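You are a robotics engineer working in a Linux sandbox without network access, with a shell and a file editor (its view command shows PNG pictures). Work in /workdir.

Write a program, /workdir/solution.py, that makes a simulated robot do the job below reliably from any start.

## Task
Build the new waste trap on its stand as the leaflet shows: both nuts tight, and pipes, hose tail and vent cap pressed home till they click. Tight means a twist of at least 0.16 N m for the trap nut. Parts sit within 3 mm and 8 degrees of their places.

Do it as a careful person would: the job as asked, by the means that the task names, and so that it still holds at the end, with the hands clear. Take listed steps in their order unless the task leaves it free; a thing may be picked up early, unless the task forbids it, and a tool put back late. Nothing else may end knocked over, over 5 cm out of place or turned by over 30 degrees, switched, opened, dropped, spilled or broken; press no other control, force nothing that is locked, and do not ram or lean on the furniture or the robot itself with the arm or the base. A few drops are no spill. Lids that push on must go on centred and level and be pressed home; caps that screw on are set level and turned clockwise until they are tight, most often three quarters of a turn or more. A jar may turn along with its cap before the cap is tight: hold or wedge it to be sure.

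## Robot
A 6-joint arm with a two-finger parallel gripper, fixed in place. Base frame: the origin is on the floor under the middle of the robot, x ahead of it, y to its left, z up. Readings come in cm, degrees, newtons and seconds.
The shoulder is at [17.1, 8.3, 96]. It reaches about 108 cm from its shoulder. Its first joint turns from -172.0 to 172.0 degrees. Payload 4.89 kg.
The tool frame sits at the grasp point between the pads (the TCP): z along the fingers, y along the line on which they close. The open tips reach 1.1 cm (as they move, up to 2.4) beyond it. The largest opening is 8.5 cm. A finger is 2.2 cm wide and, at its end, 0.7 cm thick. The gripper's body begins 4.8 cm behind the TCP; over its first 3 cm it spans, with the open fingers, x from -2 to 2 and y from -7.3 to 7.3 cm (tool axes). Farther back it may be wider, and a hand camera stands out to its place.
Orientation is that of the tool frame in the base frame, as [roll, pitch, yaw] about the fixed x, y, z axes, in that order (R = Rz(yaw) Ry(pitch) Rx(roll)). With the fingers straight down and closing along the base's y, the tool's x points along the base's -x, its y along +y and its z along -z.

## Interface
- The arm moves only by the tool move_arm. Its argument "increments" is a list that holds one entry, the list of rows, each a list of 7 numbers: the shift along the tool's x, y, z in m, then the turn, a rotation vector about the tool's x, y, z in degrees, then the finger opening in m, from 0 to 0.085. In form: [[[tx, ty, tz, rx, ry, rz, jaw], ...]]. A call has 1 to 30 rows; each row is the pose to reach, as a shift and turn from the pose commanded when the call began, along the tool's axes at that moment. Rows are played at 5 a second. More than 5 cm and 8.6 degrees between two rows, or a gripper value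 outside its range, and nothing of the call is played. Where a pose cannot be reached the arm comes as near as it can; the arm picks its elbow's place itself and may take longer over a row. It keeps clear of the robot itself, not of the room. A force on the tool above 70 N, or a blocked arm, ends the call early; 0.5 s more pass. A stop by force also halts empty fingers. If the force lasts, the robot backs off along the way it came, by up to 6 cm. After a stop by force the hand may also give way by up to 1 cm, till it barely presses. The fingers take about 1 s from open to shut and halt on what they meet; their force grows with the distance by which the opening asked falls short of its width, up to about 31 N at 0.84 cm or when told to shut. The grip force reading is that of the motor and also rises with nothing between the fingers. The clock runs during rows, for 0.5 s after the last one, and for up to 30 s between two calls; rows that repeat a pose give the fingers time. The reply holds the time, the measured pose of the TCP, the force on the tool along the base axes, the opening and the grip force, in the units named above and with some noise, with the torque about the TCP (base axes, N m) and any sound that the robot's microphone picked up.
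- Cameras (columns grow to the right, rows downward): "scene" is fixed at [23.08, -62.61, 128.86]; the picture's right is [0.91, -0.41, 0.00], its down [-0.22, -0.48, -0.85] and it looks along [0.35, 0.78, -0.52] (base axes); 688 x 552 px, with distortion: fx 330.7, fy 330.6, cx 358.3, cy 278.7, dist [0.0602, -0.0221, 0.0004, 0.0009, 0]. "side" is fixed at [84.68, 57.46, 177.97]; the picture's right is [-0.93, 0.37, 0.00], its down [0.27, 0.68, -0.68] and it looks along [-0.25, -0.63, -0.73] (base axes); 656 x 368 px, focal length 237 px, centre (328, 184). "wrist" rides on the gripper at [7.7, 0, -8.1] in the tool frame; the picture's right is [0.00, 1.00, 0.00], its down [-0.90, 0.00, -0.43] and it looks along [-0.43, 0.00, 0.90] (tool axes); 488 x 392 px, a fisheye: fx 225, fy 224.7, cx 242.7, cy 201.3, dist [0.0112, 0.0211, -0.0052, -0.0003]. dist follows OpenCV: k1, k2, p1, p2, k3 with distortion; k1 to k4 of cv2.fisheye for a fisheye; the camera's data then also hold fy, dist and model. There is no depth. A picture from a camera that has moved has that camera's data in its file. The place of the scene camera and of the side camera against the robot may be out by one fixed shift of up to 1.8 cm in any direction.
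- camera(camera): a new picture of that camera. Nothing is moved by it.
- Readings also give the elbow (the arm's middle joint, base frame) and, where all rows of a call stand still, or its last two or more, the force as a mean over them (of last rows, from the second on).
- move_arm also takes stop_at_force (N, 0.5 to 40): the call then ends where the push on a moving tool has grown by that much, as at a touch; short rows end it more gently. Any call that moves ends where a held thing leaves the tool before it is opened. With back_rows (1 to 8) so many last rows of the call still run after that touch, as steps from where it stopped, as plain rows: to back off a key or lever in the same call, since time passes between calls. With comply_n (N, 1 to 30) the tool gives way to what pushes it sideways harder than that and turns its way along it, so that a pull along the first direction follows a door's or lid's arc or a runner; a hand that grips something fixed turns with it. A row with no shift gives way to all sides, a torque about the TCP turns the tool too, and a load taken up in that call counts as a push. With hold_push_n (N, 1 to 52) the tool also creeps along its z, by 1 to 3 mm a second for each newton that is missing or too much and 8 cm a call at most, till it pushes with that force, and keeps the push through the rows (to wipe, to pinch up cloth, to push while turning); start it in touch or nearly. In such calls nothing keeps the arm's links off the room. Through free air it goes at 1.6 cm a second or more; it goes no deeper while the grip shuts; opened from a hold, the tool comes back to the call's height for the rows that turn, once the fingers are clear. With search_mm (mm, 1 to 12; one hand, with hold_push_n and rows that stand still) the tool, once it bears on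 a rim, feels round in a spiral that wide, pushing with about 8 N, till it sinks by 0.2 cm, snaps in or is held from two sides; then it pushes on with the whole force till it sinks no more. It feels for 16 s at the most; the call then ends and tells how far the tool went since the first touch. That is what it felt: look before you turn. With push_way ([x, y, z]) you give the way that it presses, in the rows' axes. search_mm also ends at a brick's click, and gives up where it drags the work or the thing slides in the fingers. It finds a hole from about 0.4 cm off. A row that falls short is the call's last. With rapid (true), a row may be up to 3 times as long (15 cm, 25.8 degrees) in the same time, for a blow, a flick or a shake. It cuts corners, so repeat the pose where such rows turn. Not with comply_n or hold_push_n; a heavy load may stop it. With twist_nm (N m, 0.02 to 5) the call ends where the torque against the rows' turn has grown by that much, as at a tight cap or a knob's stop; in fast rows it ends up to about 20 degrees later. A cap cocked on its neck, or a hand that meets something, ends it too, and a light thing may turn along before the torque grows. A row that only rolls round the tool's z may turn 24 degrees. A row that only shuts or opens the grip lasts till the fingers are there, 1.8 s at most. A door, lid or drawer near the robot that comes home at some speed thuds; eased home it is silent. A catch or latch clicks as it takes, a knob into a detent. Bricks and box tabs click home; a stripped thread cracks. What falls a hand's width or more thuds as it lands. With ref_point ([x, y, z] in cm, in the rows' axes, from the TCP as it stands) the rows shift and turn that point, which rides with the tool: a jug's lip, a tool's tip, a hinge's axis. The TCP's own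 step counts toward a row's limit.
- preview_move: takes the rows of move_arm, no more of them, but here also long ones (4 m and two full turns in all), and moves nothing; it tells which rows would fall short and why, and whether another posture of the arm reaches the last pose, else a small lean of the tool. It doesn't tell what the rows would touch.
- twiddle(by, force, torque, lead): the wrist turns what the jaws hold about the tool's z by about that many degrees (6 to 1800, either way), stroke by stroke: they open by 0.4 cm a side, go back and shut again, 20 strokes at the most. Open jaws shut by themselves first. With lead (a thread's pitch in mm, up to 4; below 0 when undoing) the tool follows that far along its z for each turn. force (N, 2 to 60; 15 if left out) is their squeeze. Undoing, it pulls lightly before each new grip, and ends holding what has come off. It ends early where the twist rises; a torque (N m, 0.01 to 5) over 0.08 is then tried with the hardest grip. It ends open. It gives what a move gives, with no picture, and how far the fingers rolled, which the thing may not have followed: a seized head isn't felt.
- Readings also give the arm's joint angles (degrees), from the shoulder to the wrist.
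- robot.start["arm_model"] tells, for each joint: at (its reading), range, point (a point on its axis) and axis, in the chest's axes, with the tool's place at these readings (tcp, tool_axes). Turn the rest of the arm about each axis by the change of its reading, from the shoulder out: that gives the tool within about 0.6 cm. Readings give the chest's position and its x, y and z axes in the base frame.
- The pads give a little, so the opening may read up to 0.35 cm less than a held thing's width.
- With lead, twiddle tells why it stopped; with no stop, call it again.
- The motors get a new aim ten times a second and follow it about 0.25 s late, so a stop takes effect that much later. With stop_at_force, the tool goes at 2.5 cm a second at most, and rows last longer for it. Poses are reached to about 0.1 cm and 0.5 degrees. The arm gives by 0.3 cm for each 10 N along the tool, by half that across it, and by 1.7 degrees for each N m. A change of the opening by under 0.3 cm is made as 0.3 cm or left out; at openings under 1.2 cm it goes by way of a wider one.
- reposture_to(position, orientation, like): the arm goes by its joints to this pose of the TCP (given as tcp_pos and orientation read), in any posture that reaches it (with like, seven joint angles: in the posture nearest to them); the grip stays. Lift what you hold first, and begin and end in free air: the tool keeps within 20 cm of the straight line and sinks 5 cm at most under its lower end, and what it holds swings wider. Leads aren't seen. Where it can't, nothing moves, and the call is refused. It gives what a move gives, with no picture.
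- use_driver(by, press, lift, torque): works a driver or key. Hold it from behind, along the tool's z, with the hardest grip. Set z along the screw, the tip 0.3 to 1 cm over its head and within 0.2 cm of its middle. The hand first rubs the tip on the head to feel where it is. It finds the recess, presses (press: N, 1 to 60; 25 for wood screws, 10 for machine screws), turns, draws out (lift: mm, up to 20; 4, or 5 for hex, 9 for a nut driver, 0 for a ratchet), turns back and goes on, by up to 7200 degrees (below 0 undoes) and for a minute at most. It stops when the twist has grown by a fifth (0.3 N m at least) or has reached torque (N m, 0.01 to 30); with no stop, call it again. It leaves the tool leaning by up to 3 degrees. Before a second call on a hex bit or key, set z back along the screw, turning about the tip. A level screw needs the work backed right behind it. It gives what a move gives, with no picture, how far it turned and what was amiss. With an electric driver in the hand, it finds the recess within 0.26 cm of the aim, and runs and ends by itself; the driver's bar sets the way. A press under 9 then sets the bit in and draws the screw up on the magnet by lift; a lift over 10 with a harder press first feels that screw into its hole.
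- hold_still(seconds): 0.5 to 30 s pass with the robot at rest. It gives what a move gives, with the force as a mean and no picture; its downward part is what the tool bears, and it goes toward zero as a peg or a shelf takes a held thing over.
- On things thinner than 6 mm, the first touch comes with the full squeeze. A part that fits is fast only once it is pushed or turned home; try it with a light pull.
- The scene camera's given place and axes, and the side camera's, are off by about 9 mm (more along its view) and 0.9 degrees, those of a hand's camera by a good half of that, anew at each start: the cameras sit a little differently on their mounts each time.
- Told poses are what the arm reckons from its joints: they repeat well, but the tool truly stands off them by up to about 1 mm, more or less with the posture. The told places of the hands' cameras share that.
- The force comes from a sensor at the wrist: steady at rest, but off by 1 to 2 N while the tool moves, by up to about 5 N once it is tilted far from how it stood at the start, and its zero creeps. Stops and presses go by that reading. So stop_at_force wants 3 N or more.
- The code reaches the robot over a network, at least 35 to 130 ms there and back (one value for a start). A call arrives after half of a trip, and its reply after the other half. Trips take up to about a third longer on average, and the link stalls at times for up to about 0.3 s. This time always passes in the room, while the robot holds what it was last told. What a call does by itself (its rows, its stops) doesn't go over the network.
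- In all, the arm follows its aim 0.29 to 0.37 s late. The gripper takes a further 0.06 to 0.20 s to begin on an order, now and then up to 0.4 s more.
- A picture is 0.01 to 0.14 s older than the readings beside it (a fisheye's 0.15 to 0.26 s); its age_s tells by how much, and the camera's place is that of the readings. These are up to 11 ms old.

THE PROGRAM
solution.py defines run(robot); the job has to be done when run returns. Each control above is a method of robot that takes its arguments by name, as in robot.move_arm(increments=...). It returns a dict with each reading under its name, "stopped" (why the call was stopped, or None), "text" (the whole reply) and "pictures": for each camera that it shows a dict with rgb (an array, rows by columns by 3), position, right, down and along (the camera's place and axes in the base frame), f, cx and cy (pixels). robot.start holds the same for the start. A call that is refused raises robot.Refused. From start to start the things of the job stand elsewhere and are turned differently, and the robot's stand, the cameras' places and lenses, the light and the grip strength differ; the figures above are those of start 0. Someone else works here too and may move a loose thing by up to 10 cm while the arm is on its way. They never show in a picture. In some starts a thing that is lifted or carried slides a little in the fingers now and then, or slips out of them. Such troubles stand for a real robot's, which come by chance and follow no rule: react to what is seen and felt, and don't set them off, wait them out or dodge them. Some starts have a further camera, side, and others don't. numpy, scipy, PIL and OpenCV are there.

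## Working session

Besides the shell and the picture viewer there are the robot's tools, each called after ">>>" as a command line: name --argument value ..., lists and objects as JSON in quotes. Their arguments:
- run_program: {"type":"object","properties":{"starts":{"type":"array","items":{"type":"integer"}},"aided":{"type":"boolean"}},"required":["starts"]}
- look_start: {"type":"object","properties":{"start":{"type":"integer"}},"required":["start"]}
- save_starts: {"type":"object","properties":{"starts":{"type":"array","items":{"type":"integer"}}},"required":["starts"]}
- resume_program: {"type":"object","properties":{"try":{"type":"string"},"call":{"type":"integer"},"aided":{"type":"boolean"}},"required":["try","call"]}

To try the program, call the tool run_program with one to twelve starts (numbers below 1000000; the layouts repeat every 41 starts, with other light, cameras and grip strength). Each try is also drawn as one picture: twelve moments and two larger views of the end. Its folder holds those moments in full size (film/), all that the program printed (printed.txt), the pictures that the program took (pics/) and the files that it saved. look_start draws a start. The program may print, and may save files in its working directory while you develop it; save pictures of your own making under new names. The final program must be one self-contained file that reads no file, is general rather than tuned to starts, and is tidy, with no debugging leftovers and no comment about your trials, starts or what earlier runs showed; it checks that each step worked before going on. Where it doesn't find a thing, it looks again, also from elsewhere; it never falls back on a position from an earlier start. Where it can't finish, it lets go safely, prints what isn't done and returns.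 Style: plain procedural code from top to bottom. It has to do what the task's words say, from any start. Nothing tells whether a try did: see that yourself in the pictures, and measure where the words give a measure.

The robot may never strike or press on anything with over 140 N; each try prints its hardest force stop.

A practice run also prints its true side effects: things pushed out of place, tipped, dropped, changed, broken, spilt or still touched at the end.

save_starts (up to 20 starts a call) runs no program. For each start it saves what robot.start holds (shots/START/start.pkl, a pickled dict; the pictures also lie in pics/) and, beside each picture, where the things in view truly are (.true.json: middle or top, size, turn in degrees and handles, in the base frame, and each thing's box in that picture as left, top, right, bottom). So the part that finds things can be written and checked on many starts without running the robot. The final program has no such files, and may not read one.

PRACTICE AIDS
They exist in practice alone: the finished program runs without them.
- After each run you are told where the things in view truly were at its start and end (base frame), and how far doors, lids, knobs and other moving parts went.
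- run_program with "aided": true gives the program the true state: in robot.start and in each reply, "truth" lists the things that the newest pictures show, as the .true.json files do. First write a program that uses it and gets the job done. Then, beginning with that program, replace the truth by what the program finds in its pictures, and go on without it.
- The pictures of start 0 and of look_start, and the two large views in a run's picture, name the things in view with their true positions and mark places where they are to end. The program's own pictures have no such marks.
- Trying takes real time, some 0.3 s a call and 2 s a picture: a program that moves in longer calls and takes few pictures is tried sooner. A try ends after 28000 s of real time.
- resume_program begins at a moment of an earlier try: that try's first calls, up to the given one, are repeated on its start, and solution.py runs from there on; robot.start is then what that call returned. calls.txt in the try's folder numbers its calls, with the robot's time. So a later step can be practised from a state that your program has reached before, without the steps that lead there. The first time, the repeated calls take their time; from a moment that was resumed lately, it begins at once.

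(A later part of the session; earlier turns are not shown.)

```bash
cd /workdir; ls; wc -l src/*.py; cat dev/make.sh; cat /tmp/r.sh
```

```text
dev
pics
runs
shots
solution.py
src
start0
   73 src/a_head.py
  188 src/b_shapes.py
  104 src/c_arm.py
  182 src/d_sight.py
  253 src/e_find.py
  205 src/f_plan.py
   36 src/g_steps.py
  190 src/h_look.py
  150 src/i_handle.py
  198 src/j_job.py
 1579 total
#!/bin/sh
# make.sh dev | final
cd /workdir
if [ "$1" = final ]; then cat src/*.py | grep -v '#D$' > solution.py; else cat src/*.py dev/tail.py > solution.py; fi
python3 -c "import ast;ast.parse(open('solution.py').read())" && wc -l solution.py
export OMP_NUM_THREADS=1; python3 $1 1 2 4 7 12 13 > /tmp/o1 2>&1 & python3 $1 24 26 28 31 37 40 > /tmp/o2 2>&1; wait; cat /tmp/o1 /tmp/o2
```

```bash
cd /workdir; cat src/a_head.py src/b_shapes.py src/c_arm.py
```

```text
"""Builds the waste trap on its stand, step by step as the leaflet shows.

Lengths are in cm and angles in degrees. A pose is a pair (position, rotation matrix) in the base frame.
"""
import functools
import itertools
from types import SimpleNamespace

import cv2
import numpy as np
from scipy.spatial.transform import Rotation

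job = SimpleNamespace(held=None, clicks=0)  # everything that is known during one run


class Trouble(Exception):
    """A step did not work out."""


# ---------------------------------------------------------------- geometry

X, Y, Z = np.eye(3)
DOWN = np.diag([-1.0, 1.0, -1.0])


def unit(v):
    v = np.asarray(v, float)
    return v / (np.linalg.norm(v, axis=-1, keepdims=True) + 1e-12)


def turn(rotvec):
    return Rotation.from_rotvec(rotvec, degrees=True).as_matrix()


def rotvec_of(rot):
    return Rotation.from_matrix(rot).as_rotvec(degrees=True)


def angle_between(a, b):
    return np.degrees(np.arccos(np.clip(unit(a) @ unit(b), -1, 1)))


def swing(a, b):
    """Rotation vector of the shortest turn that takes direction a to direction b."""
    return unit(np.cross(a, b)) * angle_between(a, b)


def heading(v):
    return np.degrees(np.arctan2(v[1], v[0]))


def level(azimuth):
    return np.array([np.cos(np.radians(azimuth)), np.sin(np.radians(azimuth)), 0.0])


def wrap(angle):
    return (angle + 180) % 360 - 180


def compose(a, b):
    return a[0] + a[1] @ b[0], a[1] @ b[1]


def invert(a):
    return -a[1].T @ a[0], a[1].T


def shifted(pose, offset):
    return pose[0] + offset, pose[1]


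def placed(points, pose):
    return points @ pose[1].T + pose[0]


# ---------------------------------------------------------------- shapes
# Things are made of tubes: rows of origin, axis, inner radius, outer radius and length.
# A part's frame has its origin at the bottom, z up as it is fitted and x along its branch, if it has one.

def tube(start, end, inner, outer, origin=(0, 0, 0), axis=Z):
    return [*(origin + unit(axis) * start), *unit(axis), inner, outer, end - start]


def tubes_at(tubes, pose):
    return np.hstack([placed(tubes[:, :3], pose), tubes[:, 3:6] @ pose[1].T, tubes[:, 6:]])


def spokes(axis, count):
    first = unit(np.cross(axis, [0.31, 0.53, 0.79]))
    angles = np.arange(count)[:, None] * 2 * np.pi / count
    return np.cos(angles) * first + np.sin(angles) * np.cross(axis, first)


def skin(tubes, spacing, inset=0.0):
    """Points all over the tubes."""
    points = []
    for row in tubes:
        inner, outer, length = row[6:]
        trim = min(inset, length / 2)
        heights = np.linspace(trim, length - trim, int(length / spacing) + 2)
        radii = np.linspace(outer - inset, min(inner + inset, outer - inset), int((outer - inner) / spacing) + 2)
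        for radius, height in [(radii[0], h) for h in heights] + [(r, h) for r in radii[1:] for h in heights[[0, -1]]]:
            points.append(row[:3] + row[3:6] * height + radius * spokes(row[3:6], int(6.3 * radius / spacing) + 1))
    return np.vstack(points)


def tube_distance(points, tubes):
    """Distance from each point to the nearest of the tubes; below zero inside."""
    inner, outer, length = tubes[:, 6:].T
    inner = np.where(inner > 0, inner, -outer)
    along = points @ tubes[:, 3:6].T - (tubes[:, :3] * tubes[:, 3:6]).sum(1)
    square = (points ** 2).sum(-1)[..., None] - 2 * points @ tubes[:, :3].T + (tubes[:, :3] ** 2).sum(1)
    a = np.abs(np.sqrt(np.maximum(square - along ** 2, 0)) - (outer + inner) / 2) - (outer - inner) / 2
    b = np.abs(along - length / 2) - length / 2
    return np.where((a > 0) & (b > 0), np.hypot(a, b), np.maximum(a, b)).min(-1)


def box_distance(points, box):
    pose, half = box
    beyond = np.abs((points - pose[0]) @ pose[1]) - half
    return np.linalg.norm(np.maximum(beyond, 0), axis=-1) + np.minimum(beyond.max(-1), 0)


def ray_lengths(eye, rays, tubes, shrink=0.0):
    """How far each ray from the eye runs before it meets one of the tubes."""
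    offset, axes = eye - tubes[:, :3], tubes[:, 3:6]
    height = (offset * axes).sum(1)
    beside = offset - height[:, None] * axes
    climb = rays @ axes.T + 1e-9
    a, b, c = np.maximum(1 - climb ** 2, 1e-12), rays @ beside.T, (beside ** 2).sum(1)

    def span(radius):
        root = np.sqrt(np.maximum(b * b - a * (c - radius ** 2), 0))
        return (-b - root) / a, (root - b) / a

    low, high = (shrink - height) / climb, (tubes[:, 8] - shrink - height) / climb
    (near, far), (bore_near, bore_far) = span(tubes[:, 7] - shrink), span((tubes[:, 6] + shrink) * (tubes[:, 6] > 0))
    enter, leave = np.maximum(near, np.minimum(low, high)), np.minimum(far, np.maximum(low, high))
    enter = np.where((bore_near <= enter) & (enter < bore_far), bore_far, enter)
    return np.where((enter < leave) & (enter > 0), enter, np.inf).min(1, initial=np.inf)


def block(xs, ys, zs, rot=np.eye(3)):
    spans = np.array([xs, ys, zs], float)
    return (rot @ spans.mean(1), rot), np.ptp(spans, axis=1) / 2


def kind(colour, tubes, bulk=(), boxes=(), tilts=(0,), rolls=(), grips=(), even=False, shiny=False, endwise=False):
    """The tubes and the top of the first box have edges that can be seen; the bulk only takes up room.
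    tilts and, for a part with a branch, rolls are the ways it can rest. An even part is the same either way up.
    grips are stretches of its axis: from, to, width between the pads, pads' middle off the axis."""
    solid = np.reshape([*tubes, *bulk], (-1, 9))
    points = skin(solid, 0.5) if len(solid) else np.zeros((1, 3))
    return SimpleNamespace(colour=colour, tubes=np.reshape(tubes, (-1, 9)), solid=solid, boxes=boxes, points=points,
                           middle=(points.min(0) + points.max(0)) / 2, size=np.linalg.norm(np.ptp(points, axis=0)),
                           tilts=tilts, rolls=rolls, grips=grips, even=even, shiny=shiny, endwise=endwise)


SOCKET_Y, RISER_X = 4.6, 6.2
BEND = [(0, SOCKET_Y * np.cos(a), -3.6 - SOCKET_Y * np.sin(a)) for a in np.linspace(0, np.pi, 7)]
STAND_HEIGHT, BOARD_THICKNESS, BENCH_HEIGHT = 10.97, 1.1, 75.0
KINDS = {
    "board": kind("teal", [tube(0, 3.4, 0, 1.6, (7, -19, 0)), tube(0, 3.4, 0, 1.6, (7, 17, 0)),
                           tube(0, 1.3, 1.8, 2.6, (6, 33.8, 0)), tube(0, 0.8, 0.7, 1.3, (-10, -23.5, 0)),
                           tube(0, 1, 0, 2.1, (-9.5, 4.6, 0)), tube(0, 1, 0, 2.1, (-9.5, -4.6, 0)),
                           tube(0, 1, 0, 2.4, (-9.5, 23.5, 0))],
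                  boxes=[block((-14.33, 14.33), (-41.52, 41.52), (-1, 0)), block((-14.8, 14.8), (-42, 42), (-2, 0)),
                         block((-17.3, 45), (-60, 60), (-9, -BOARD_THICKNESS))]),
    "leaflet": kind("plain", [], boxes=[block((0.3, 31), (-21, 21), (-8, 1), turn(Y * -60))]),
    "stand": kind("plain", [tube(*span, 2.51, (0, y, 0)) for y in (SOCKET_Y, -SOCKET_Y)
                           for span in ((-3.6, -0.42, 1.95), (-0.42, 0, 2.26))],
                  [tube(-0.4, 2.8, 0, 2.1, a, np.subtract(b, a)) for a, b in zip(BEND, BEND[1:])],
                  [block((-6, 6), (-10.5, 10.5), (-STAND_HEIGHT, -10.17)), block((-2.8, 2.8), (-3, 3), (-10.2, -7))]),
    "seal": kind("red", [tube(0.05, 0.82, 1.93, 2.2)], tilts=(0, 20), grips=[(0, 0.9, 0.62, 1.89)], even=True),
    "nut": kind("plain", [tube(0, 1.8, 2.5, 2.86), tube(1.8, 2.03, 1.93, 2.86)], tilts=(0, 20, 90, 160, 180),
                grips=[(0, 2.1, 5.72, 0)], endwise=True),
    "inlet pipe": kind("plain", [tube(0, 7.8, 1.7, 1.9), tube(7.8, 8.6, 1.7, 2.6),
                                tube(1.8, 6.2, 0, 0.91, (0, 0, 4.77), (1, 0, 0.126)),
                                tube(5.4, 7.95, 0.7, 1.1, (RISER_X, 0, 0))],
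                       tilts=(0, 45, 65, 85, 97), rolls=(78, -78), grips=[(7.8, 8.6, 5.2, 0), (0, 7.8, 3.8, 0)]),
    "outlet tee": kind("plain", [tube(0, 4.55, 1.6, 1.9), tube(4.55, 8.8, 1.07, 2.1), tube(8.8, 10.6, 1.07, 1.4),
                                tube(1.5, 5.2, 1.6, 1.85, (0, 0, 6.8), X)],
                       tilts=(0, 70, 90, 105), rolls=(88, -88),
                       grips=[(8.8, 10.6, 2.8, 0), (4.55, 8.8, 4.2, 0), (0, 4.55, 3.8, 0)]),
    "check valve": kind("blue", [tube(0.07, 2.6, 0, 0.6)], tilts=(0, 65, 90), grips=[(0, 2.7, 1.2, 0)], even=True, endwise=True),
    "vent float": kind("yellow", [tube(0.1, 2.28, 0, 1.0)], tilts=(0, 30, 90), grips=[(0.1, 2.3, 2.0, 0)], even=True, endwise=True),
    "hose tail": kind("plain", [tube(0, 2.9, 1.18, 1.44), tube(3.2, 5.0, 0.6, 0.88)], [tube(2.9, 3.2, 0.6, 1.1)],
                      tilts=(0, 65, 90, 115), grips=[(0, 2.85, 2.86, 0), (3.3, 5.0, 1.78, 0)], endwise=True),
    "vent cap": kind("plain", [tube(0, 2.86, 1.45, 1.75), tube(2.86, 3.08, 0, 1.52)], tilts=(0, 25, 65, 90, 115),
                     grips=[(0, 2.85, 3.5, 0)], endwise=True),
    "gasket": kind("plain", [tube(0.04, 0.74, 1.68, 2.6)], tilts=(0, 20), grips=[(0, 0.8, 1.33, 1.935)], even=True),
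    "bowl": kind("plain", [tube(0, 2.24, 1.4, 1.6), tube(2.24, 4.46, 2.67, 2.89), tube(4.46, 4.6, 2.67, 4.0)],
                 [tube(2.26, 2.4, 1.42, 2.8)], tilts=(0, 40, 59, 75, 165, 180),
                 grips=[(4.45, 4.6, 8.0, 0), (2.3, 4.4, 5.78, 0), (0, 2.1, 3.2, 0)], shiny=True),
    "strainer": kind("plain", [tube(0, 1.54, 2.29, 2.55), tube(1.54, 2.45, 0, 0.37), tube(2.45, 3.6, 0, 0.79)],
                     [tube(0.02, 0.2, 0, 2.3)], tilts=(0, 20, 90, 128),
                     grips=[(2.6, 3.6, 1.58, 0), (0, 1.5, 5.1, 0)], shiny=True),
}


def new_thing(name, pose):
    return SimpleNamespace(name=name, kind=KINDS[name], pose=pose)


def without(things, one):
    return [thing for thing in things if thing is not one]


def solid_of(things):
    return np.vstack([np.zeros((0, 9))] + [tubes_at(thing.kind.solid, thing.pose) for thing in things])


def middle_of(thing):
    return placed(thing.kind.middle, thing.pose)


def distance_to(points, things):
    """Distance from each point to the nearest of the things."""
    nearest = np.full(points.shape[:-1], np.inf)
    for thing in things:
        local = placed(points, invert(thing.pose))
        if len(thing.kind.solid):
            nearest = np.minimum(nearest, tube_distance(local, thing.kind.solid))
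        for box in thing.kind.boxes:
            nearest = np.minimum(nearest, box_distance(local, box))
    return nearest


# ---------------------------------------------------------------- the hand

CAMERA = np.array([7.7, 0, -8.1])


def fingertip(opening):
    """How far the fingertips reach beyond the TCP; they swing on links."""
    return np.sqrt(5.75 ** 2 - (opening / 2 - 0.57) ** 2) - 3.3


def pad_points(opening, spacing=0.75):
    """Points on the two finger pads, in the tool frame."""
    across, back = np.linspace(-1.1, 1.1, int(2.2 / spacing) + 2), np.linspace(0, 3.75, int(3.75 / spacing) + 1)
    return np.array([(x, side * (opening / 2 + y), fingertip(opening) - z)
                     for x in across for z in back for y in (0, 0.75 + 0.13 * z) for side in (1, -1)])


@functools.lru_cache
def hand_balls(opening):
    """The hand and its camera as balls (x, y, z, radius) in the tool frame."""
    half, tip = opening / 2, fingertip(opening)
    crank = np.arctan2(3.7, 4.4) - np.arcsin((half - 0.57) / 5.75) - 0.12
    knuckle, elbow = (half + 2.55, tip - 5.1), (3.06 + 3.17 * np.cos(crank), -8.35 + 3.17 * np.sin(crank))
    links = [((half + 0.8, tip - 4.1), knuckle, 0.7, 0.7), (knuckle, elbow, 0.7, 0.7), (elbow, (3.06, -8.35), 0.7, 0.7),
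             ((1.32, -7.75), (half + 0.75, tip - 4.45), 1.35, 0.65), ((2.2, -8.4), (2.2, -9), 0.9, 2.3)]
    balls = [(*point, 0) for point in pad_points(opening)]
    for a, b, width, radius in links:
        count = int(np.hypot(*np.subtract(a, b)) / 0.9) + 2
        balls += [(x, side * y, z, radius) for y, z in np.linspace(a, b, count)
                  for x in np.linspace(-width, width, 3 if width > 1 else 2) for side in (1, -1)]
    balls += [(0, 0, -z, 4.1) for z in (11.5, 13.5, 15.5, 17.5)] + [(0, 0, -z, 4.6) for z in (20, 22, 24.5, 27)]
    balls += [(-4.7, 0, -z, 1.6) for z in (8.2, 9.6, 11)] + [(5, 0, -12.2, 1.2), (6.5, 0, -11.6, 1.2)]
    return np.array(balls + [(8.6, 0, -9.7, 2.3)])


# ---------------------------------------------------------------- the arm

def measure_arm(start):
    model = start["arm_model"]
    point = np.array(model["point"]) + start["chest position"]
    axis = np.array(model["axis"])
    tcp = np.array(model["tcp"]) + start["chest position"]
    job.arm = SimpleNamespace(
        base=point[0], side=(point[6] - point[0]) @ axis[1],
        upper=np.linalg.norm(np.cross(point[3] - point[1], axis[1])),
        fore=np.linalg.norm(np.cross(point[4] - point[3], axis[1])),
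        knuckle=(point[4] - point[6]) @ axis[5], hand=(tcp - point[5]) @ axis[6])


def posture(pose):
    """Base angle, wrist roll and the joints' places for a tool pose; None where the arm cannot go."""
    arm, along = job.arm, pose[1][:, 2]
    wrist = pose[0] - along * arm.hand
    out = wrist - arm.base
    if np.hypot(*out[:2]) < 28:
        return None
    base_angle = heading(out) - np.degrees(np.arcsin(arm.side / np.hypot(*out[:2])))
    ahead, across = level(base_angle), level(base_angle + 90)
    if abs(across @ along) > 0.9:
        return None
    link = unit(np.cross(across, along))
    knuckle = wrist + link * arm.knuckle
    reach = np.array([(knuckle - arm.base) @ ahead, knuckle[2] - arm.base[2]])
    span = np.linalg.norm(reach)
    roll = np.degrees(np.arctan2(np.cross(link, pose[1][:, 0]) @ along, link @ pose[1][:, 0]))
    if not 24 < span < arm.upper + arm.fore - 0.8:
        return None
    rise = np.arctan2(reach[1], reach[0]) + np.arccos(
        (arm.upper ** 2 + span ** 2 - arm.fore ** 2) / (2 * arm.upper * span))
    elbow = arm.base + arm.upper * (ahead * np.cos(rise) + Z * np.sin(rise))
    return SimpleNamespace(base_angle=base_angle, roll=roll, wrist=wrist, knuckle=knuckle, elbow=elbow,
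                           link=link, across=across, spare=arm.upper + arm.fore - span)


def reachable(pose):
    joints = posture(pose)
    return joints is not None and abs(joints.roll) < 168


def lean_and_spin(pose):
    """Splits an orientation into a lean off the vertical and a spin that keeps the wrist roll in range."""
    lean = swing(-Z, pose[1][:, 2])
    spin = heading((turn(-lean) @ pose[1] @ DOWN)[:, 0])
    joints = posture(pose)
    if joints is not None:
        spin += 360 * np.round((joints.base_angle - joints.roll - spin) / 360)
    return lean, spin


def leg(a, b, step=4.5):
    """Poses along a straight line from a to b, one for each row."""
    (lean_a, spin_a), (lean_b, spin_b) = lean_and_spin(a), lean_and_spin(b)
    sweep = np.linalg.norm(lean_b - lean_a) + abs(spin_b - spin_a)
    count = int(np.ceil(max(np.linalg.norm(b[0] - a[0]) / step, sweep / 8, 1)))
    return [(a[0] + t * (b[0] - a[0]),
             turn(lean_a + t * (lean_b - lean_a)) @ turn(Z * (spin_a + t * (spin_b - spin_a))) @ DOWN)
            for t in np.arange(1, count + 1) / count]


def note(reply):
    job.pose = (np.array(reply["tcp_pos"], float),
                Rotation.from_euler("xyz", reply["orientation"], degrees=True).as_matrix())
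    job.width = reply["grip_width"]
    job.force = np.array(reply["wrist_force"], float)
    sounds = " ".join(line for line in reply["text"].splitlines() if line.startswith("heard"))
    job.clicks += sounds.count("snap") - sounds.count("pop")
    if job.held:
        job.held.pose = compose(job.pose, job.hold)
    dreply(reply) #D
    return reply


def play(rows, **options):
    """Plays rows of (shift in cm, turn in degrees) along the tool's axes with the present jaw order."""
    rows = [[*(float(v) / 100 for v in row[:3]), *(float(v) for v in row[3:]), job.jaw / 100] for row in rows]
    return note(job.robot.move_arm(increments=[rows], **options))


def follow(poses, rest=1, **options):
    """Moves through the poses and returns the last reply; a stop ends the move."""
    poses = list(poses) + [poses[-1]] * rest
    for first in range(0, len(poses), 30):
        back = invert(job.pose)
        steps = [compose(back, pose) for pose in poses[first:first + 30]]
        reply = play([[*shift, *rotvec_of(rot)] for shift, rot in steps], **options)
        if reply["stopped"]:
            break
    return reply


def move(pose, step=4.5, **options):
    return follow(leg(job.pose, pose, step), **options)


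def set_jaw(opening, rows=2):
    job.jaw = float(np.clip(opening, 0, 8.5))
    return play([[0] * 6] * rows)
```

```bash
cd /workdir; cat src/d_sight.py src/e_find.py
```

```text
# ---------------------------------------------------------------- pictures

def view_of(picture, tool, opening):
    """A wrist picture with the poses it was taken at."""
    axes = Rotation.from_matrix(np.array([picture["right"], picture["down"], picture["along"]]).T).as_matrix()
    told = (np.array(picture["position"], float), axes)
    return SimpleNamespace(rgb=picture["rgb"].astype(np.float32), told=told, tool=tool, opening=round(opening, 1),
                           focal=np.array([picture["f"], picture["fy"]]), dist=picture["dist"],
                           centre=np.array([picture["cx"], picture["cy"]]), hand=None, signs=None)


def take_view():
    return dview(job.robot.camera(camera="wrist")) #D
    return view_of(job.robot.camera(camera="wrist")["pictures"]["wrist"], job.pose, job.width)


def camera_of(view):
    return compose(view.told, job.camera_error)


def project(view, points):
    eye, axes = camera_of(view)
    local = (points - eye) @ axes
    off_axis = np.hypot(local[..., 0], local[..., 1]) + 1e-12
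    angle = np.arctan2(off_axis, local[..., 2])
    bent = angle * np.polyval([*view.dist[::-1], 1], np.minimum(angle, 1.5) ** 2)
    return view.centre + view.focal * local[..., :2] * (bent / off_axis)[..., None]


def sample(image, pixels, outside=0.0, how=cv2.INTER_LINEAR):
    flat = pixels.reshape(-1, pixels.shape[-2], 2).astype(np.float32)
    values = cv2.remap(image, flat, None, how, borderValue=outside)
    return values.reshape(pixels.shape[:-1] + image.shape[2:])


def hand_range(view):
    """For each pixel, the distance beyond which the hand or the lens's rim hides things."""
    if view.hand is None:
        balls = np.vstack([hand_balls(view.opening), np.pad(pad_points(view.opening, 0.2), ((0, 0), (0, 1)))])
        balls = balls[(balls[:, 2] > -9.2) & (balls[:, 0] < 3)]
        centres = placed(balls[:, :3], view.tool)
        ranges = np.linalg.norm(centres - camera_of(view)[0], axis=1)
        radii = (balls[:, 3] + 0.17) / ranges * view.focal[0]
        view.hand = np.zeros(view.rgb.shape[:2], np.float32)
        cv2.circle(view.hand, view.centre.astype(int), int(view.focal[0] * 1.03), 1e3, -1)
        for k, pixel in zip(np.argsort(-ranges), project(view, centres)[np.argsort(-ranges)]):
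            cv2.circle(view.hand, pixel.round().astype(int), int(radii[k] + 0.5), ranges[k] - balls[k, 3], -1)
        view.hand[:3], view.hand[-3:], view.hand[:, :3], view.hand[:, -3:] = 0, 0, 0, 0
    return view.hand


def in_sight(view, points, blockers):
    """Which of the points the picture shows."""
    eye = camera_of(view)[0]
    ranges = np.linalg.norm(points - eye, axis=1)
    seen = sample(hand_range(view), project(view, points), how=cv2.INTER_NEAREST) > ranges
    seen[seen] = ray_lengths(eye, unit(points[seen] - eye), blockers, 0.015) > ranges[seen] - 0.05
    return seen


# ---------------------------------------------------------------- fitting shapes to the edges in pictures

def tube_edges(tubes, eye):
    """Points and directions along the tubes' rims and along their sides as seen from the eye."""
    points, directions = [], []
    for row in tubes:
        origin, axis, (inner, outer, length) = row[:3], row[3:6], row[6:]
        for radius in (outer, inner)[:1 + (inner > 0)]:
            ring = spokes(axis, int(radius * 16) + 4)
            points += [origin + ring * radius, origin + ring * radius + axis * length]
            directions += [np.cross(axis, ring)] * 2
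        toward = eye - origin - axis * ((eye - origin) @ axis)
        cos = min(outer / np.linalg.norm(toward), 1)
        heights = np.arange(0.2, length - 0.1, 0.35)[:, None]
        for side in (1, -1):
            flank = unit(toward) * cos + np.cross(axis, unit(toward)) * side * np.sqrt(1 - cos ** 2)
            points.append(origin + flank * outer + axis * heights)
            directions.append(axis + 0 * heights)
    return np.vstack(points), np.vstack(directions)


def top_corners(thing, index=0):
    """The corners of the top of one of a thing's boxes."""
    pose, half = thing.kind.boxes[index]
    return placed(half * np.array([[1, 1, 1], [-1, 1, 1], [-1, -1, 1], [1, -1, 1]]), compose(thing.pose, pose))


def box_edges(thing):
    corners = top_corners(thing)
    lines = [np.linspace(a, b, int(np.linalg.norm(b - a) / 0.7))[2:-2] for a, b in zip(corners, np.roll(corners, 1, 0))]
    return np.vstack(lines), np.vstack([unit(np.gradient(line, axis=0)) for line in lines])


def expected_edges(thing, view, blockers):
    """The edges that a thing should show: points, the way across each, and which lie on its outline."""
    eye = camera_of(view)[0]
    own = solid_of([thing])
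    points, directions = (box_edges(thing) if thing.name == "board" else
                          tube_edges(tubes_at(thing.kind.tubes, thing.pose), eye))
    seen = in_sight(view, points, np.vstack([own, blockers]))
    points, across = points[seen], unit(np.cross(directions, points - eye))[seen]
    misses = [np.isinf(ray_lengths(eye, unit(points + side * across - eye), own)) for side in (0.1, -0.1)]
    return points, across, misses[0] | misses[1]


def find_edges(view, points, across, reach):
    """Looks across each expected edge: the offset of the real one in pixels, its contrast, and pixels per cm."""
    pixels = project(view, points)
    step = (project(view, points + across * 0.01) - pixels) * 100
    offsets = np.arange(-reach - 1, reach + 1.01, 0.5)
    colours = sample(view.rgb, pixels[:, None] + offsets[:, None] * unit(step)[:, None], how=cv2.INTER_CUBIC)
    slope, offsets = np.linalg.norm(colours[:, 2:] - colours[:, :-2], axis=2), offsets[2:-2]
    peaks = (slope[:, 1:-1] >= slope[:, 2:]) & (slope[:, 1:-1] >= slope[:, :-2])
    merit = peaks * np.minimum(slope[:, 1:-1], 60) * np.exp(-0.5 * (offsets / (0.6 * reach)) ** 2)
    best, rows = merit.argmax(1), np.arange(len(points))
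    before, top, after = slope[rows, best], slope[rows, best + 1], slope[rows, best + 2]
    found = offsets[best] + 0.25 * (before - after) / np.minimum(before - 2 * top + after, -1e-6) * peaks[rows, best]
    return found, top * peaks[rows, best], np.linalg.norm(step, axis=1)


def nudged(pose, change, pivot):
    """The pose shifted by change[:3] and turned about the pivot by change[3:], in radians."""
    rot = turn(np.degrees(change[3:]))
    return pivot + rot @ (pose[0] - pivot) + change[:3], rot @ pose[1]


def edge_equations(thing, pivot, view, blockers, reach):
    """One row for each edge point: how it follows the thing, how it follows the camera, its offset and weight."""
    points, across, outline = expected_edges(thing, view, blockers)
    if reach > 3:
        points, across, outline = points[outline], across[outline], outline[outline]
    if not len(points):
        return np.zeros((0, 14))
    found, contrast, scale = find_edges(view, points, across, reach)
    eye, axes = camera_of(view)
    rates = np.hstack([across, np.cross(points - pivot, across), -across @ axes, -np.cross(points - eye, across) @ axes])
    return np.column_stack([rates * scale[:, None], found, np.clip((contrast - 5) / 25, 0, 1) * np.where(outline, 1, 0.4)])


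def fit(bodies, views, reaches, others=(), with_camera=False):
    """Moves each body onto the edges in the pictures. A body is a list of things that move as one, with the
    leeway of its pose (three times cm, three times degrees). The camera's place on the hand may be fitted too."""
    everything = [thing for things, _ in bodies for thing in things] + list(others)
    firmness = 1 / (np.concatenate([leeway for _, leeway in bodies] + [[1, 1, 1, 1, 1, 1]])
                    * np.tile([1, 1, 1, np.pi / 180, np.pi / 180, np.pi / 180], len(bodies) + 1)) ** 2
    total = np.zeros(len(firmness))
    for reach in reaches:
        blocks, pivots = [], [np.mean([middle_of(thing) for thing in things], 0) for things, _ in bodies]
        for index, (things, _) in enumerate(bodies):
            for thing in things:
                blockers = solid_of(t for t in everything if t is not thing)
                rows = np.vstack([edge_equations(thing, pivots[index], view, blockers, reach) for view in views])
                block = np.zeros((len(rows), len(total) + 2))
                block[:, 6 * index:6 * index + 6], block[:, -8:] = rows[:, :6], rows[:, 6:]
                blocks.append(block)
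        rows = np.vstack(blocks)
        rates, found, weights, change = rows[:, :-2], rows[:, -2], rows[:, -1], np.zeros(len(total))
        rates[:, -6:] *= with_camera
        for softness in (1, 0.5, 0.3, 0.25, 0.25):
            weighted = rates.T * (weights / (1 + ((found - rates @ change) / (softness * reach)) ** 2))
            change = np.linalg.solve(weighted @ rates + np.diag(firmness), weighted @ found - firmness * total)
        total += change
        for index, (things, _) in enumerate(bodies):
            for thing in things:
                thing.pose = nudged(thing.pose, change[6 * index:6 * index + 6], pivots[index])
        job.camera_error = compose(job.camera_error, (change[-6:-3], turn(np.degrees(change[-3:]))))


def agreement(thing, views, others=()):
    """How well the pictures bear a thing out: the share of its outline that is found, the number of outline
    points in sight, and the number of all its edge points found less those missed."""
    hits, outlines = [np.zeros(0)], [np.zeros(0, bool)]
    for view in views:
        points, across, outline = expected_edges(thing, view, solid_of(others))
        if len(points):
            found, contrast, scale = find_edges(view, points, across, 2.5)
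            hits.append(np.clip((contrast - 5) / 8, 0, 1) * np.clip(2 - np.abs(found) / (0.45 + 0.02 * scale), 0, 1))
            outlines.append(outline)
    hits, outline = np.concatenate(hits), np.concatenate(outlines)
    return hits[outline].sum() / max(outline.sum(), 1), outline.sum(), (hits - np.where(outline, 0.5, 0.35)).sum()


# ---------------------------------------------------------------- finding things by their colour and outline

FAINTEST = {"red": 0.03, "blue": 0.04, "yellow": 0.08, "plain": 0.15}


def chroma(view):
    """Redness and blueness against green, and the brightness, all as logarithms."""
    logs = np.log(cv2.GaussianBlur(view.rgb, (0, 0), 0.6) + 8)
    return logs[..., 0] - logs[..., 1], logs[..., 2] - logs[..., 1], logs[..., 1]


def flat_grid(centre, half_x, half_y, cell):
    xs, ys = (np.arange(-round(half / cell), round(half / cell) + 1) * cell for half in (half_x, half_y))
    return centre + xs[:, None, None] * X + ys[None, :, None] * Y


def picture_area(view, corners):
    """The pixels inside a flat figure with these corners."""
    rim = np.linspace(corners, np.roll(corners, -1, 0), 24, axis=1).reshape(-1, 3)
    return cv2.fillPoly(np.zeros(view.rgb.shape[:2], np.uint8), [project(view, rim).round().astype(np.int32)], 1)


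def colour_signs(view):
    """For each colour of part a picture that is 1 where it shows, -1 where it does not and 0 where one can't tell."""
    if view.signs is None:
        red, blue, light = chroma(view)
        clear = hand_range(view) > 100
        board, table = (picture_area(view, top_corners(job.board, index)) for index in (0, 2))
        on_board, near_board = (how(board, np.ones((5, 5))) > 0 for how in (cv2.erode, cv2.dilate))
        areas = (on_board & clear, (-0.39, -0.03, 4.9)), ((table > 0) & ~near_board & clear, (0.22, -0.42, 5.0))
        teal, wood = (np.median(np.stack([red, blue, light], -1)[area], 0) if area.sum() > 4000 else usual
                      for area, usual in areas)
        off_teal, bluish = red - teal[0], blue - teal[1]
        bare = np.where(on_board, off_teal / 0.15, np.where(near_board, (0.5 * off_teal + 0.86 * bluish) / 0.1,
                                                           (blue - min(wood[1], -0.3)) / 0.18))
        vivid = {"red": np.minimum(off_teal - 0.6, off_teal + bluish - 0.52) * 8, "blue": (bluish - 0.14) * 10,
                 "yellow": np.where(on_board, -0.18 - bluish, -0.36 - blue - 1.6 * np.maximum(red, 0)) * 8}
        signs = {**vivid, "plain": np.minimum((bare - 1) * 2, -np.max(list(vivid.values()), 0))}
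        trust = clear * table * np.where(~on_board & (light > 5.54), 0.3, 1)
        view.signs = {colour: (np.clip(sign, -1, 1) * trust).astype(np.float32) for colour, sign in signs.items()}
    return view.signs


def covered(view, things):
    """The pixels that the things fill."""
    mask = np.zeros(view.rgb.shape[:2], np.uint8)
    for thing in things:
        if thing.name == "leaflet":
            mask |= picture_area(view, top_corners(thing))
        if thing.name == "stand":
            plate, light = picture_area(view, top_corners(thing)), view.rgb.max(2)
            mask |= plate & (light < 1.4 * np.median(light[plate > 0]) if plate.any() else 0)
        for row in tubes_at(thing.kind.solid, thing.pose) if thing.name != "board" else ():
            ring = row[:3] + spokes(row[3:6], 20) * row[7]
            outline = project(view, np.vstack([ring, ring + row[3:6] * row[8]])).round().astype(np.int32)
            cv2.fillConvexPoly(mask, cv2.convexHull(outline), 1)
    return cv2.dilate(mask, np.ones((3, 3))) > 0


def fused(views, signs, points):
    """What the pictures together say of each point, from -1 to 1."""
    said = np.array([sample(sign, project(view, points)) for view, sign in zip(views, signs)])
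    return said.sum(0) / np.maximum(np.abs(said).sum(0), 1)


def match_rectangle(views, signs, grid, xs, ys, yaws, open_back=False):
    """The pose on the grid of the rectangle that best fills what the signs show, and how well, up to 1."""
    evidence, cell = fused(views, signs, grid).astype(np.float32), grid[1, 0, 0] - grid[0, 0, 0]
    radius, best = np.hypot(max(np.abs(xs)), max(np.abs(ys))) + 2, (-1, None)
    for yaw in yaws:
        local = flat_grid(np.zeros(3), radius, radius, cell) @ turn(Z * yaw)
        beyond = box_distance(local, block(xs, ys, (-99, 99)))
        inside, rim = (beyond <= 0) & (beyond > -2), (beyond > 0) & (beyond < 2) & ~(open_back & (local[..., 0] > xs[1]))
        stencil = (inside / inside.sum() - rim / rim.sum()).astype(np.float32) / 2
        scores = cv2.filter2D(evidence, -1, stencil, borderType=cv2.BORDER_CONSTANT)
        if scores.max() > best[0]:
            best = scores.max(), (grid.reshape(-1, 3)[scores.argmax()], turn(Z * yaw))
    return best


def find_board(views):
    signs = [((hand_range(view) > 100) * np.where((red < -0.13) & (blue - red > 0.1), 1, -1)).astype(np.float32)
             for view in views for red, blue, _ in [chroma(view)]]
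    half = KINDS["board"].boxes[0][1]
    score, pose = match_rectangle(views, signs, flat_grid(np.array([70, 0, BENCH_HEIGHT]), 45, 80, 1),
                                  (-half[0], half[0]), (-half[1], half[1]), range(-45, 46, 3))
    return new_thing("board", pose) if score > 0.3 else None


def find_stand(views):
    pose, half = KINDS["stand"].boxes[0]
    grid = flat_grid(job.board.pose[0] + Z * 2 * half[2], 24, 44, 0.4)
    score, (spot, rot) = match_rectangle(views, [colour_signs(view)["plain"] for view in views], grid, (-half[0], half[0]),
                                         (-half[1], half[1]), heading(job.board.pose[1][:, 0]) + np.arange(-60, 61, 3))
    return new_thing("stand", (spot - Z * (pose[0][2] + half[2]), rot)) if score > 0.4 else None


def find_leaflet(views):
    """The leaflet is found by its foot, which stands on the table behind the board."""
    grid = flat_grid(placed(np.array([26, 0, -BOARD_THICKNESS]), job.board.pose), 14, 50, 0.4)
    signs = [colour_signs(view)["plain"] * ~covered(view, [job.stand]) for view in views]
    score, pose = match_rectangle(views, signs, grid, (0, 2), (-21, 21),
                                  heading(job.board.pose[1][:, 0]) + np.arange(-30, 31, 1.5), open_back=True)
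    return new_thing("leaflet", pose) if score > 0.3 else None


def floor_under(points):
    """Heights of the table, the board, its fixtures or the stand's plate under the points."""
    heights = job.board.pose[0][2] + np.array([3.4, 1.3, 1, 0.8, 0, -BOARD_THICKNESS])
    probes = points[:, None] * [1, 1, 0] + Z * (heights[:, None] - 0.1)
    inside = distance_to(probes, [job.board, job.stand]) < 0
    return np.where(inside, heights, heights[-1]).max(1)


@functools.lru_cache
def rest_shapes(name, every_way):
    """The turns in which a part can rest; for each, the height of its middle and its points; and a cell size."""
    shape, turns = KINDS[name], []
    for tilt in np.arange(0, 181, 22.5) if every_way else shape.tilts:
        lying = tilt not in (0, 180)
        rolls = (range(0, 360, 30) if every_way else shape.rolls) if shape.rolls and lying else [0]
        yaws = range(0, 360, 20 if every_way else 12) if shape.rolls or lying else [0]
        turns += [turn(Z * yaw) @ turn(Y * tilt) @ turn(Z * roll) for yaw in yaws for roll in rolls]
    turns, cell = np.array(turns), 0.16 + shape.size / 42
    heights = -((shape.points - shape.middle) @ turns[:, 2].T).min(0)
    points = skin(shape.solid, cell * 0.75, cell * 0.3) - shape.middle
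    return turns, heights, (points @ turns.transpose(0, 2, 1)).astype(np.float32), cell


def outline_scores(clouds, cell, spot, span, slack, views, signs):
    """For each cloud of points and each shift on a grid about the spot: the area of the right colour that its
    outline covers in the pictures, less that of the wrong colour. Also the sum of the two, and the grid."""
    size, scores, areas = round(span / cell), 0, 0
    grid = flat_grid(spot, (size + round(slack / cell)) * cell, (size + round(slack / cell)) * cell, cell)
    for view, sign in zip(views, signs):
        eye = (camera_of(view)[0] - spot).astype(np.float32)
        flat = eye[:2] + (clouds[..., :2] - eye[:2]) * (eye[2] / (eye[2] - clouds[..., 2:]))
        cells = np.clip(flat / cell + size + 0.5, 0, 2 * size).astype(np.int32)
        stencils = np.zeros((len(clouds), (2 * size + 1) ** 2), np.float32)
        np.put_along_axis(stencils, cells[..., 0] * (2 * size + 1) + cells[..., 1], unit(eye)[2] * cell ** 2, axis=1)
        windows = np.lib.stride_tricks.sliding_window_view(sample(sign, project(view, grid)), [2 * size + 1] * 2)
        windows = windows.reshape(-1, stencils.shape[1]).T
        scores, areas = scores + stencils @ windows, areas + stencils @ np.abs(windows)
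    return scores / len(views), areas / len(views), grid[size:-size, size:-size].reshape(-1, 3)


def best_views(views, signs, spot, count=5):
    """Which of the pictures show the spot best."""
    patch = flat_grid(spot, 2, 2, 0.5)
    merits = np.array([np.abs(sample(sign, project(view, patch))).mean() * unit(eye)[2] / np.linalg.norm(eye)
                       for view, sign in zip(views, signs) for eye in [camera_of(view)[0] - spot]])
    return [k for k in np.argsort(-merits)[:count] if merits[k] >= 0.25 * merits.max()]


def guesses_at(name, spot, views, signs, every_way):
    """The few unlike poses of a part near the spot that best match the colours, each with its score."""
    shape, ranked, kept = KINDS[name], [], []
    turns, heights, clouds, cell = rest_shapes(name, every_way)
    signs = [np.maximum(sign, -0.35) for sign in signs] if shape.shiny else signs
    for floor in set(floor_under(spot + 1.3 * np.array([X, Y, -X, -Y]))):
        lifts = (floor + heights - spot[2])[:, None] * Z
        scores, areas, spots = outline_scores(clouds + lifts[:, None].astype(np.float32), cell, spot,
                                              0.55 * shape.size + 1, 0.25 * shape.size + 1, views, signs)
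        best = scores.argmax(1)
        ranked += zip(scores.max(1), areas[np.arange(len(best)), best], spots[best] + lifts, turns)
    ranked.sort(key=lambda entry: -entry[0])
    for score, area, middle, rot in ranked:
        if score <= max(0.5 * ranked[0][0], 0.15 * area):
            continue
        part = new_thing(name, (middle - rot @ shape.middle, rot))
        part.score, part.fill = score, score / area
        rivals = [other.pose[1] for other in kept if stands_flat(other) == stands_flat(part)]
        if len(rivals) < 4 and all((rot * rival).sum(0)[[0, 2] if shape.rolls else [2]].min() < 0.85 for rival in rivals):
            kept.append(part)
    return kept


def stands_flat(part):
    return abs(part.pose[1][2, 2]) > 0.99995


def reaches_for(thing, views, span):
    """Ever shorter distances in pixels to look for a thing's edges, the first worth about span cm."""
    scale = np.mean([view.focal[0] / np.linalg.norm(view.told[0] - middle_of(thing)) for view in views])
    return [reach for reach in (20, 14, 10, 6, 4) if reach <= span * scale] + [3, 2, 1.5]


def match(part, views, others, leeway=(0.3, 0.3, 0.3, 8, 8, 8), span=0.5):
    """Fits a part to the pictures and rates it."""
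    fit([([part], leeway)], views, reaches_for(part, views, span), others)
    part.share, part.seen, merit = agreement(part, views, others)
    part.merit = merit / len(views)
    return part


def settle(part, views, others):
    """Fits and rates a part that has to be at rest. One that stands flat stays so."""
    match(part, views, others, (0.6, 0.6, 1e-4, 1e-3, 1e-3, 12) if stands_flat(part) else (0.6, 0.6, 0.6, 12, 12, 12), 0.9)
    points = placed(part.kind.points, part.pose)
    gaps = distance_to(points, others)
    footing = cv2.convexHull(points[gaps < gaps.min() + 0.2, :2].astype(np.float32))
    steady = cv2.pointPolygonTest(footing, tuple(middle_of(part)[:2]), True) > -0.3
    part.merit *= (1.3 if stands_flat(part) else 1) * (1 if steady else 0.7) * np.clip(2 - abs(gaps.min()) / 0.35, 0, 1)
    return part


def jostled(part, shift, tilt):
    """Copies of a part, as it is and shifted or tilted a little in each direction."""
    changes = [np.zeros(6)] + [[*(side * shift * axis), 0, 0, 0] for axis in (X, Y, Z) for side in (1, -1) if shift]
    changes += [[0, 0, 0, *np.radians(tilt * level(azimuth))] for azimuth in range(0, 360, 60) if tilt]
    return [new_thing(part.name, nudged(part.pose, change, middle_of(part))) for change in changes]


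def best_of(guesses, rate, views, others):
    return max((rate(part, views, others) for part in guesses), key=lambda part: part.merit)


def colour_strength(views, signs, grid):
    """How strongly the pictures agree that something of the colour stands at each point of the grid."""
    return np.max([cv2.GaussianBlur(np.maximum(fused(views, signs, grid + Z * z) - 0.2, 0), (0, 0), 3)
                   for z in (-1.3, 0, 1.3)], 0)


def find_parts(names, views, known, centre, half_x, half_y):
    """Those of the named parts that the pictures show in an area, apart from the known things."""
    found, wanted, hidden = [], list(names), [covered(view, known) for view in views]
    grid = flat_grid(centre * [1, 1, 0] + Z * (job.board.pose[0][2] + 1.3), half_x, half_y, 0.3)
    for every_way, (colour, least) in itertools.product((False, True), FAINTEST.items()):
        untried = np.ones(grid.shape[:2], bool)
        while any(KINDS[name].colour == colour for name in wanted):
            signs = [np.where(mask, 0, colour_signs(view)[colour]) for view, mask in zip(views, hidden)]
            strength = colour_strength(views, signs, grid) * untried
            if strength.max() < least:
                break
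            spot = grid.reshape(-1, 3)[strength.argmax()]
            untried &= np.linalg.norm(grid - spot, axis=2) > 2.5
            near, near_signs = zip(*[(views[k], signs[k]) for k in best_views(views, signs, spot)])
            guesses = [guess for name in sorted(set(wanted)) if KINDS[name].colour == colour
                       for wide in {False, every_way} for guess in guesses_at(name, spot, near, near_signs, wide)]
            guesses = [part for part in guesses if part.score > 0.45 * max(guess.score for guess in guesses)]
            if not guesses:
                continue
            part = best_of(guesses, settle, near, known + found)
            filled = part.fill > 0.5
            if part.share < 0.8 and part.merit > 3:
                part = best_of(jostled(part, 0, 22), settle, near, known + found)
            if part.merit > 6 and (part.share > 0.52 if every_way else part.share > 0.72 and filled):
                found.append(part)
                wanted.remove(part.name)
                hidden = [mask | covered(view, [part]) for view, mask in zip(views, hidden)]
    return found
```

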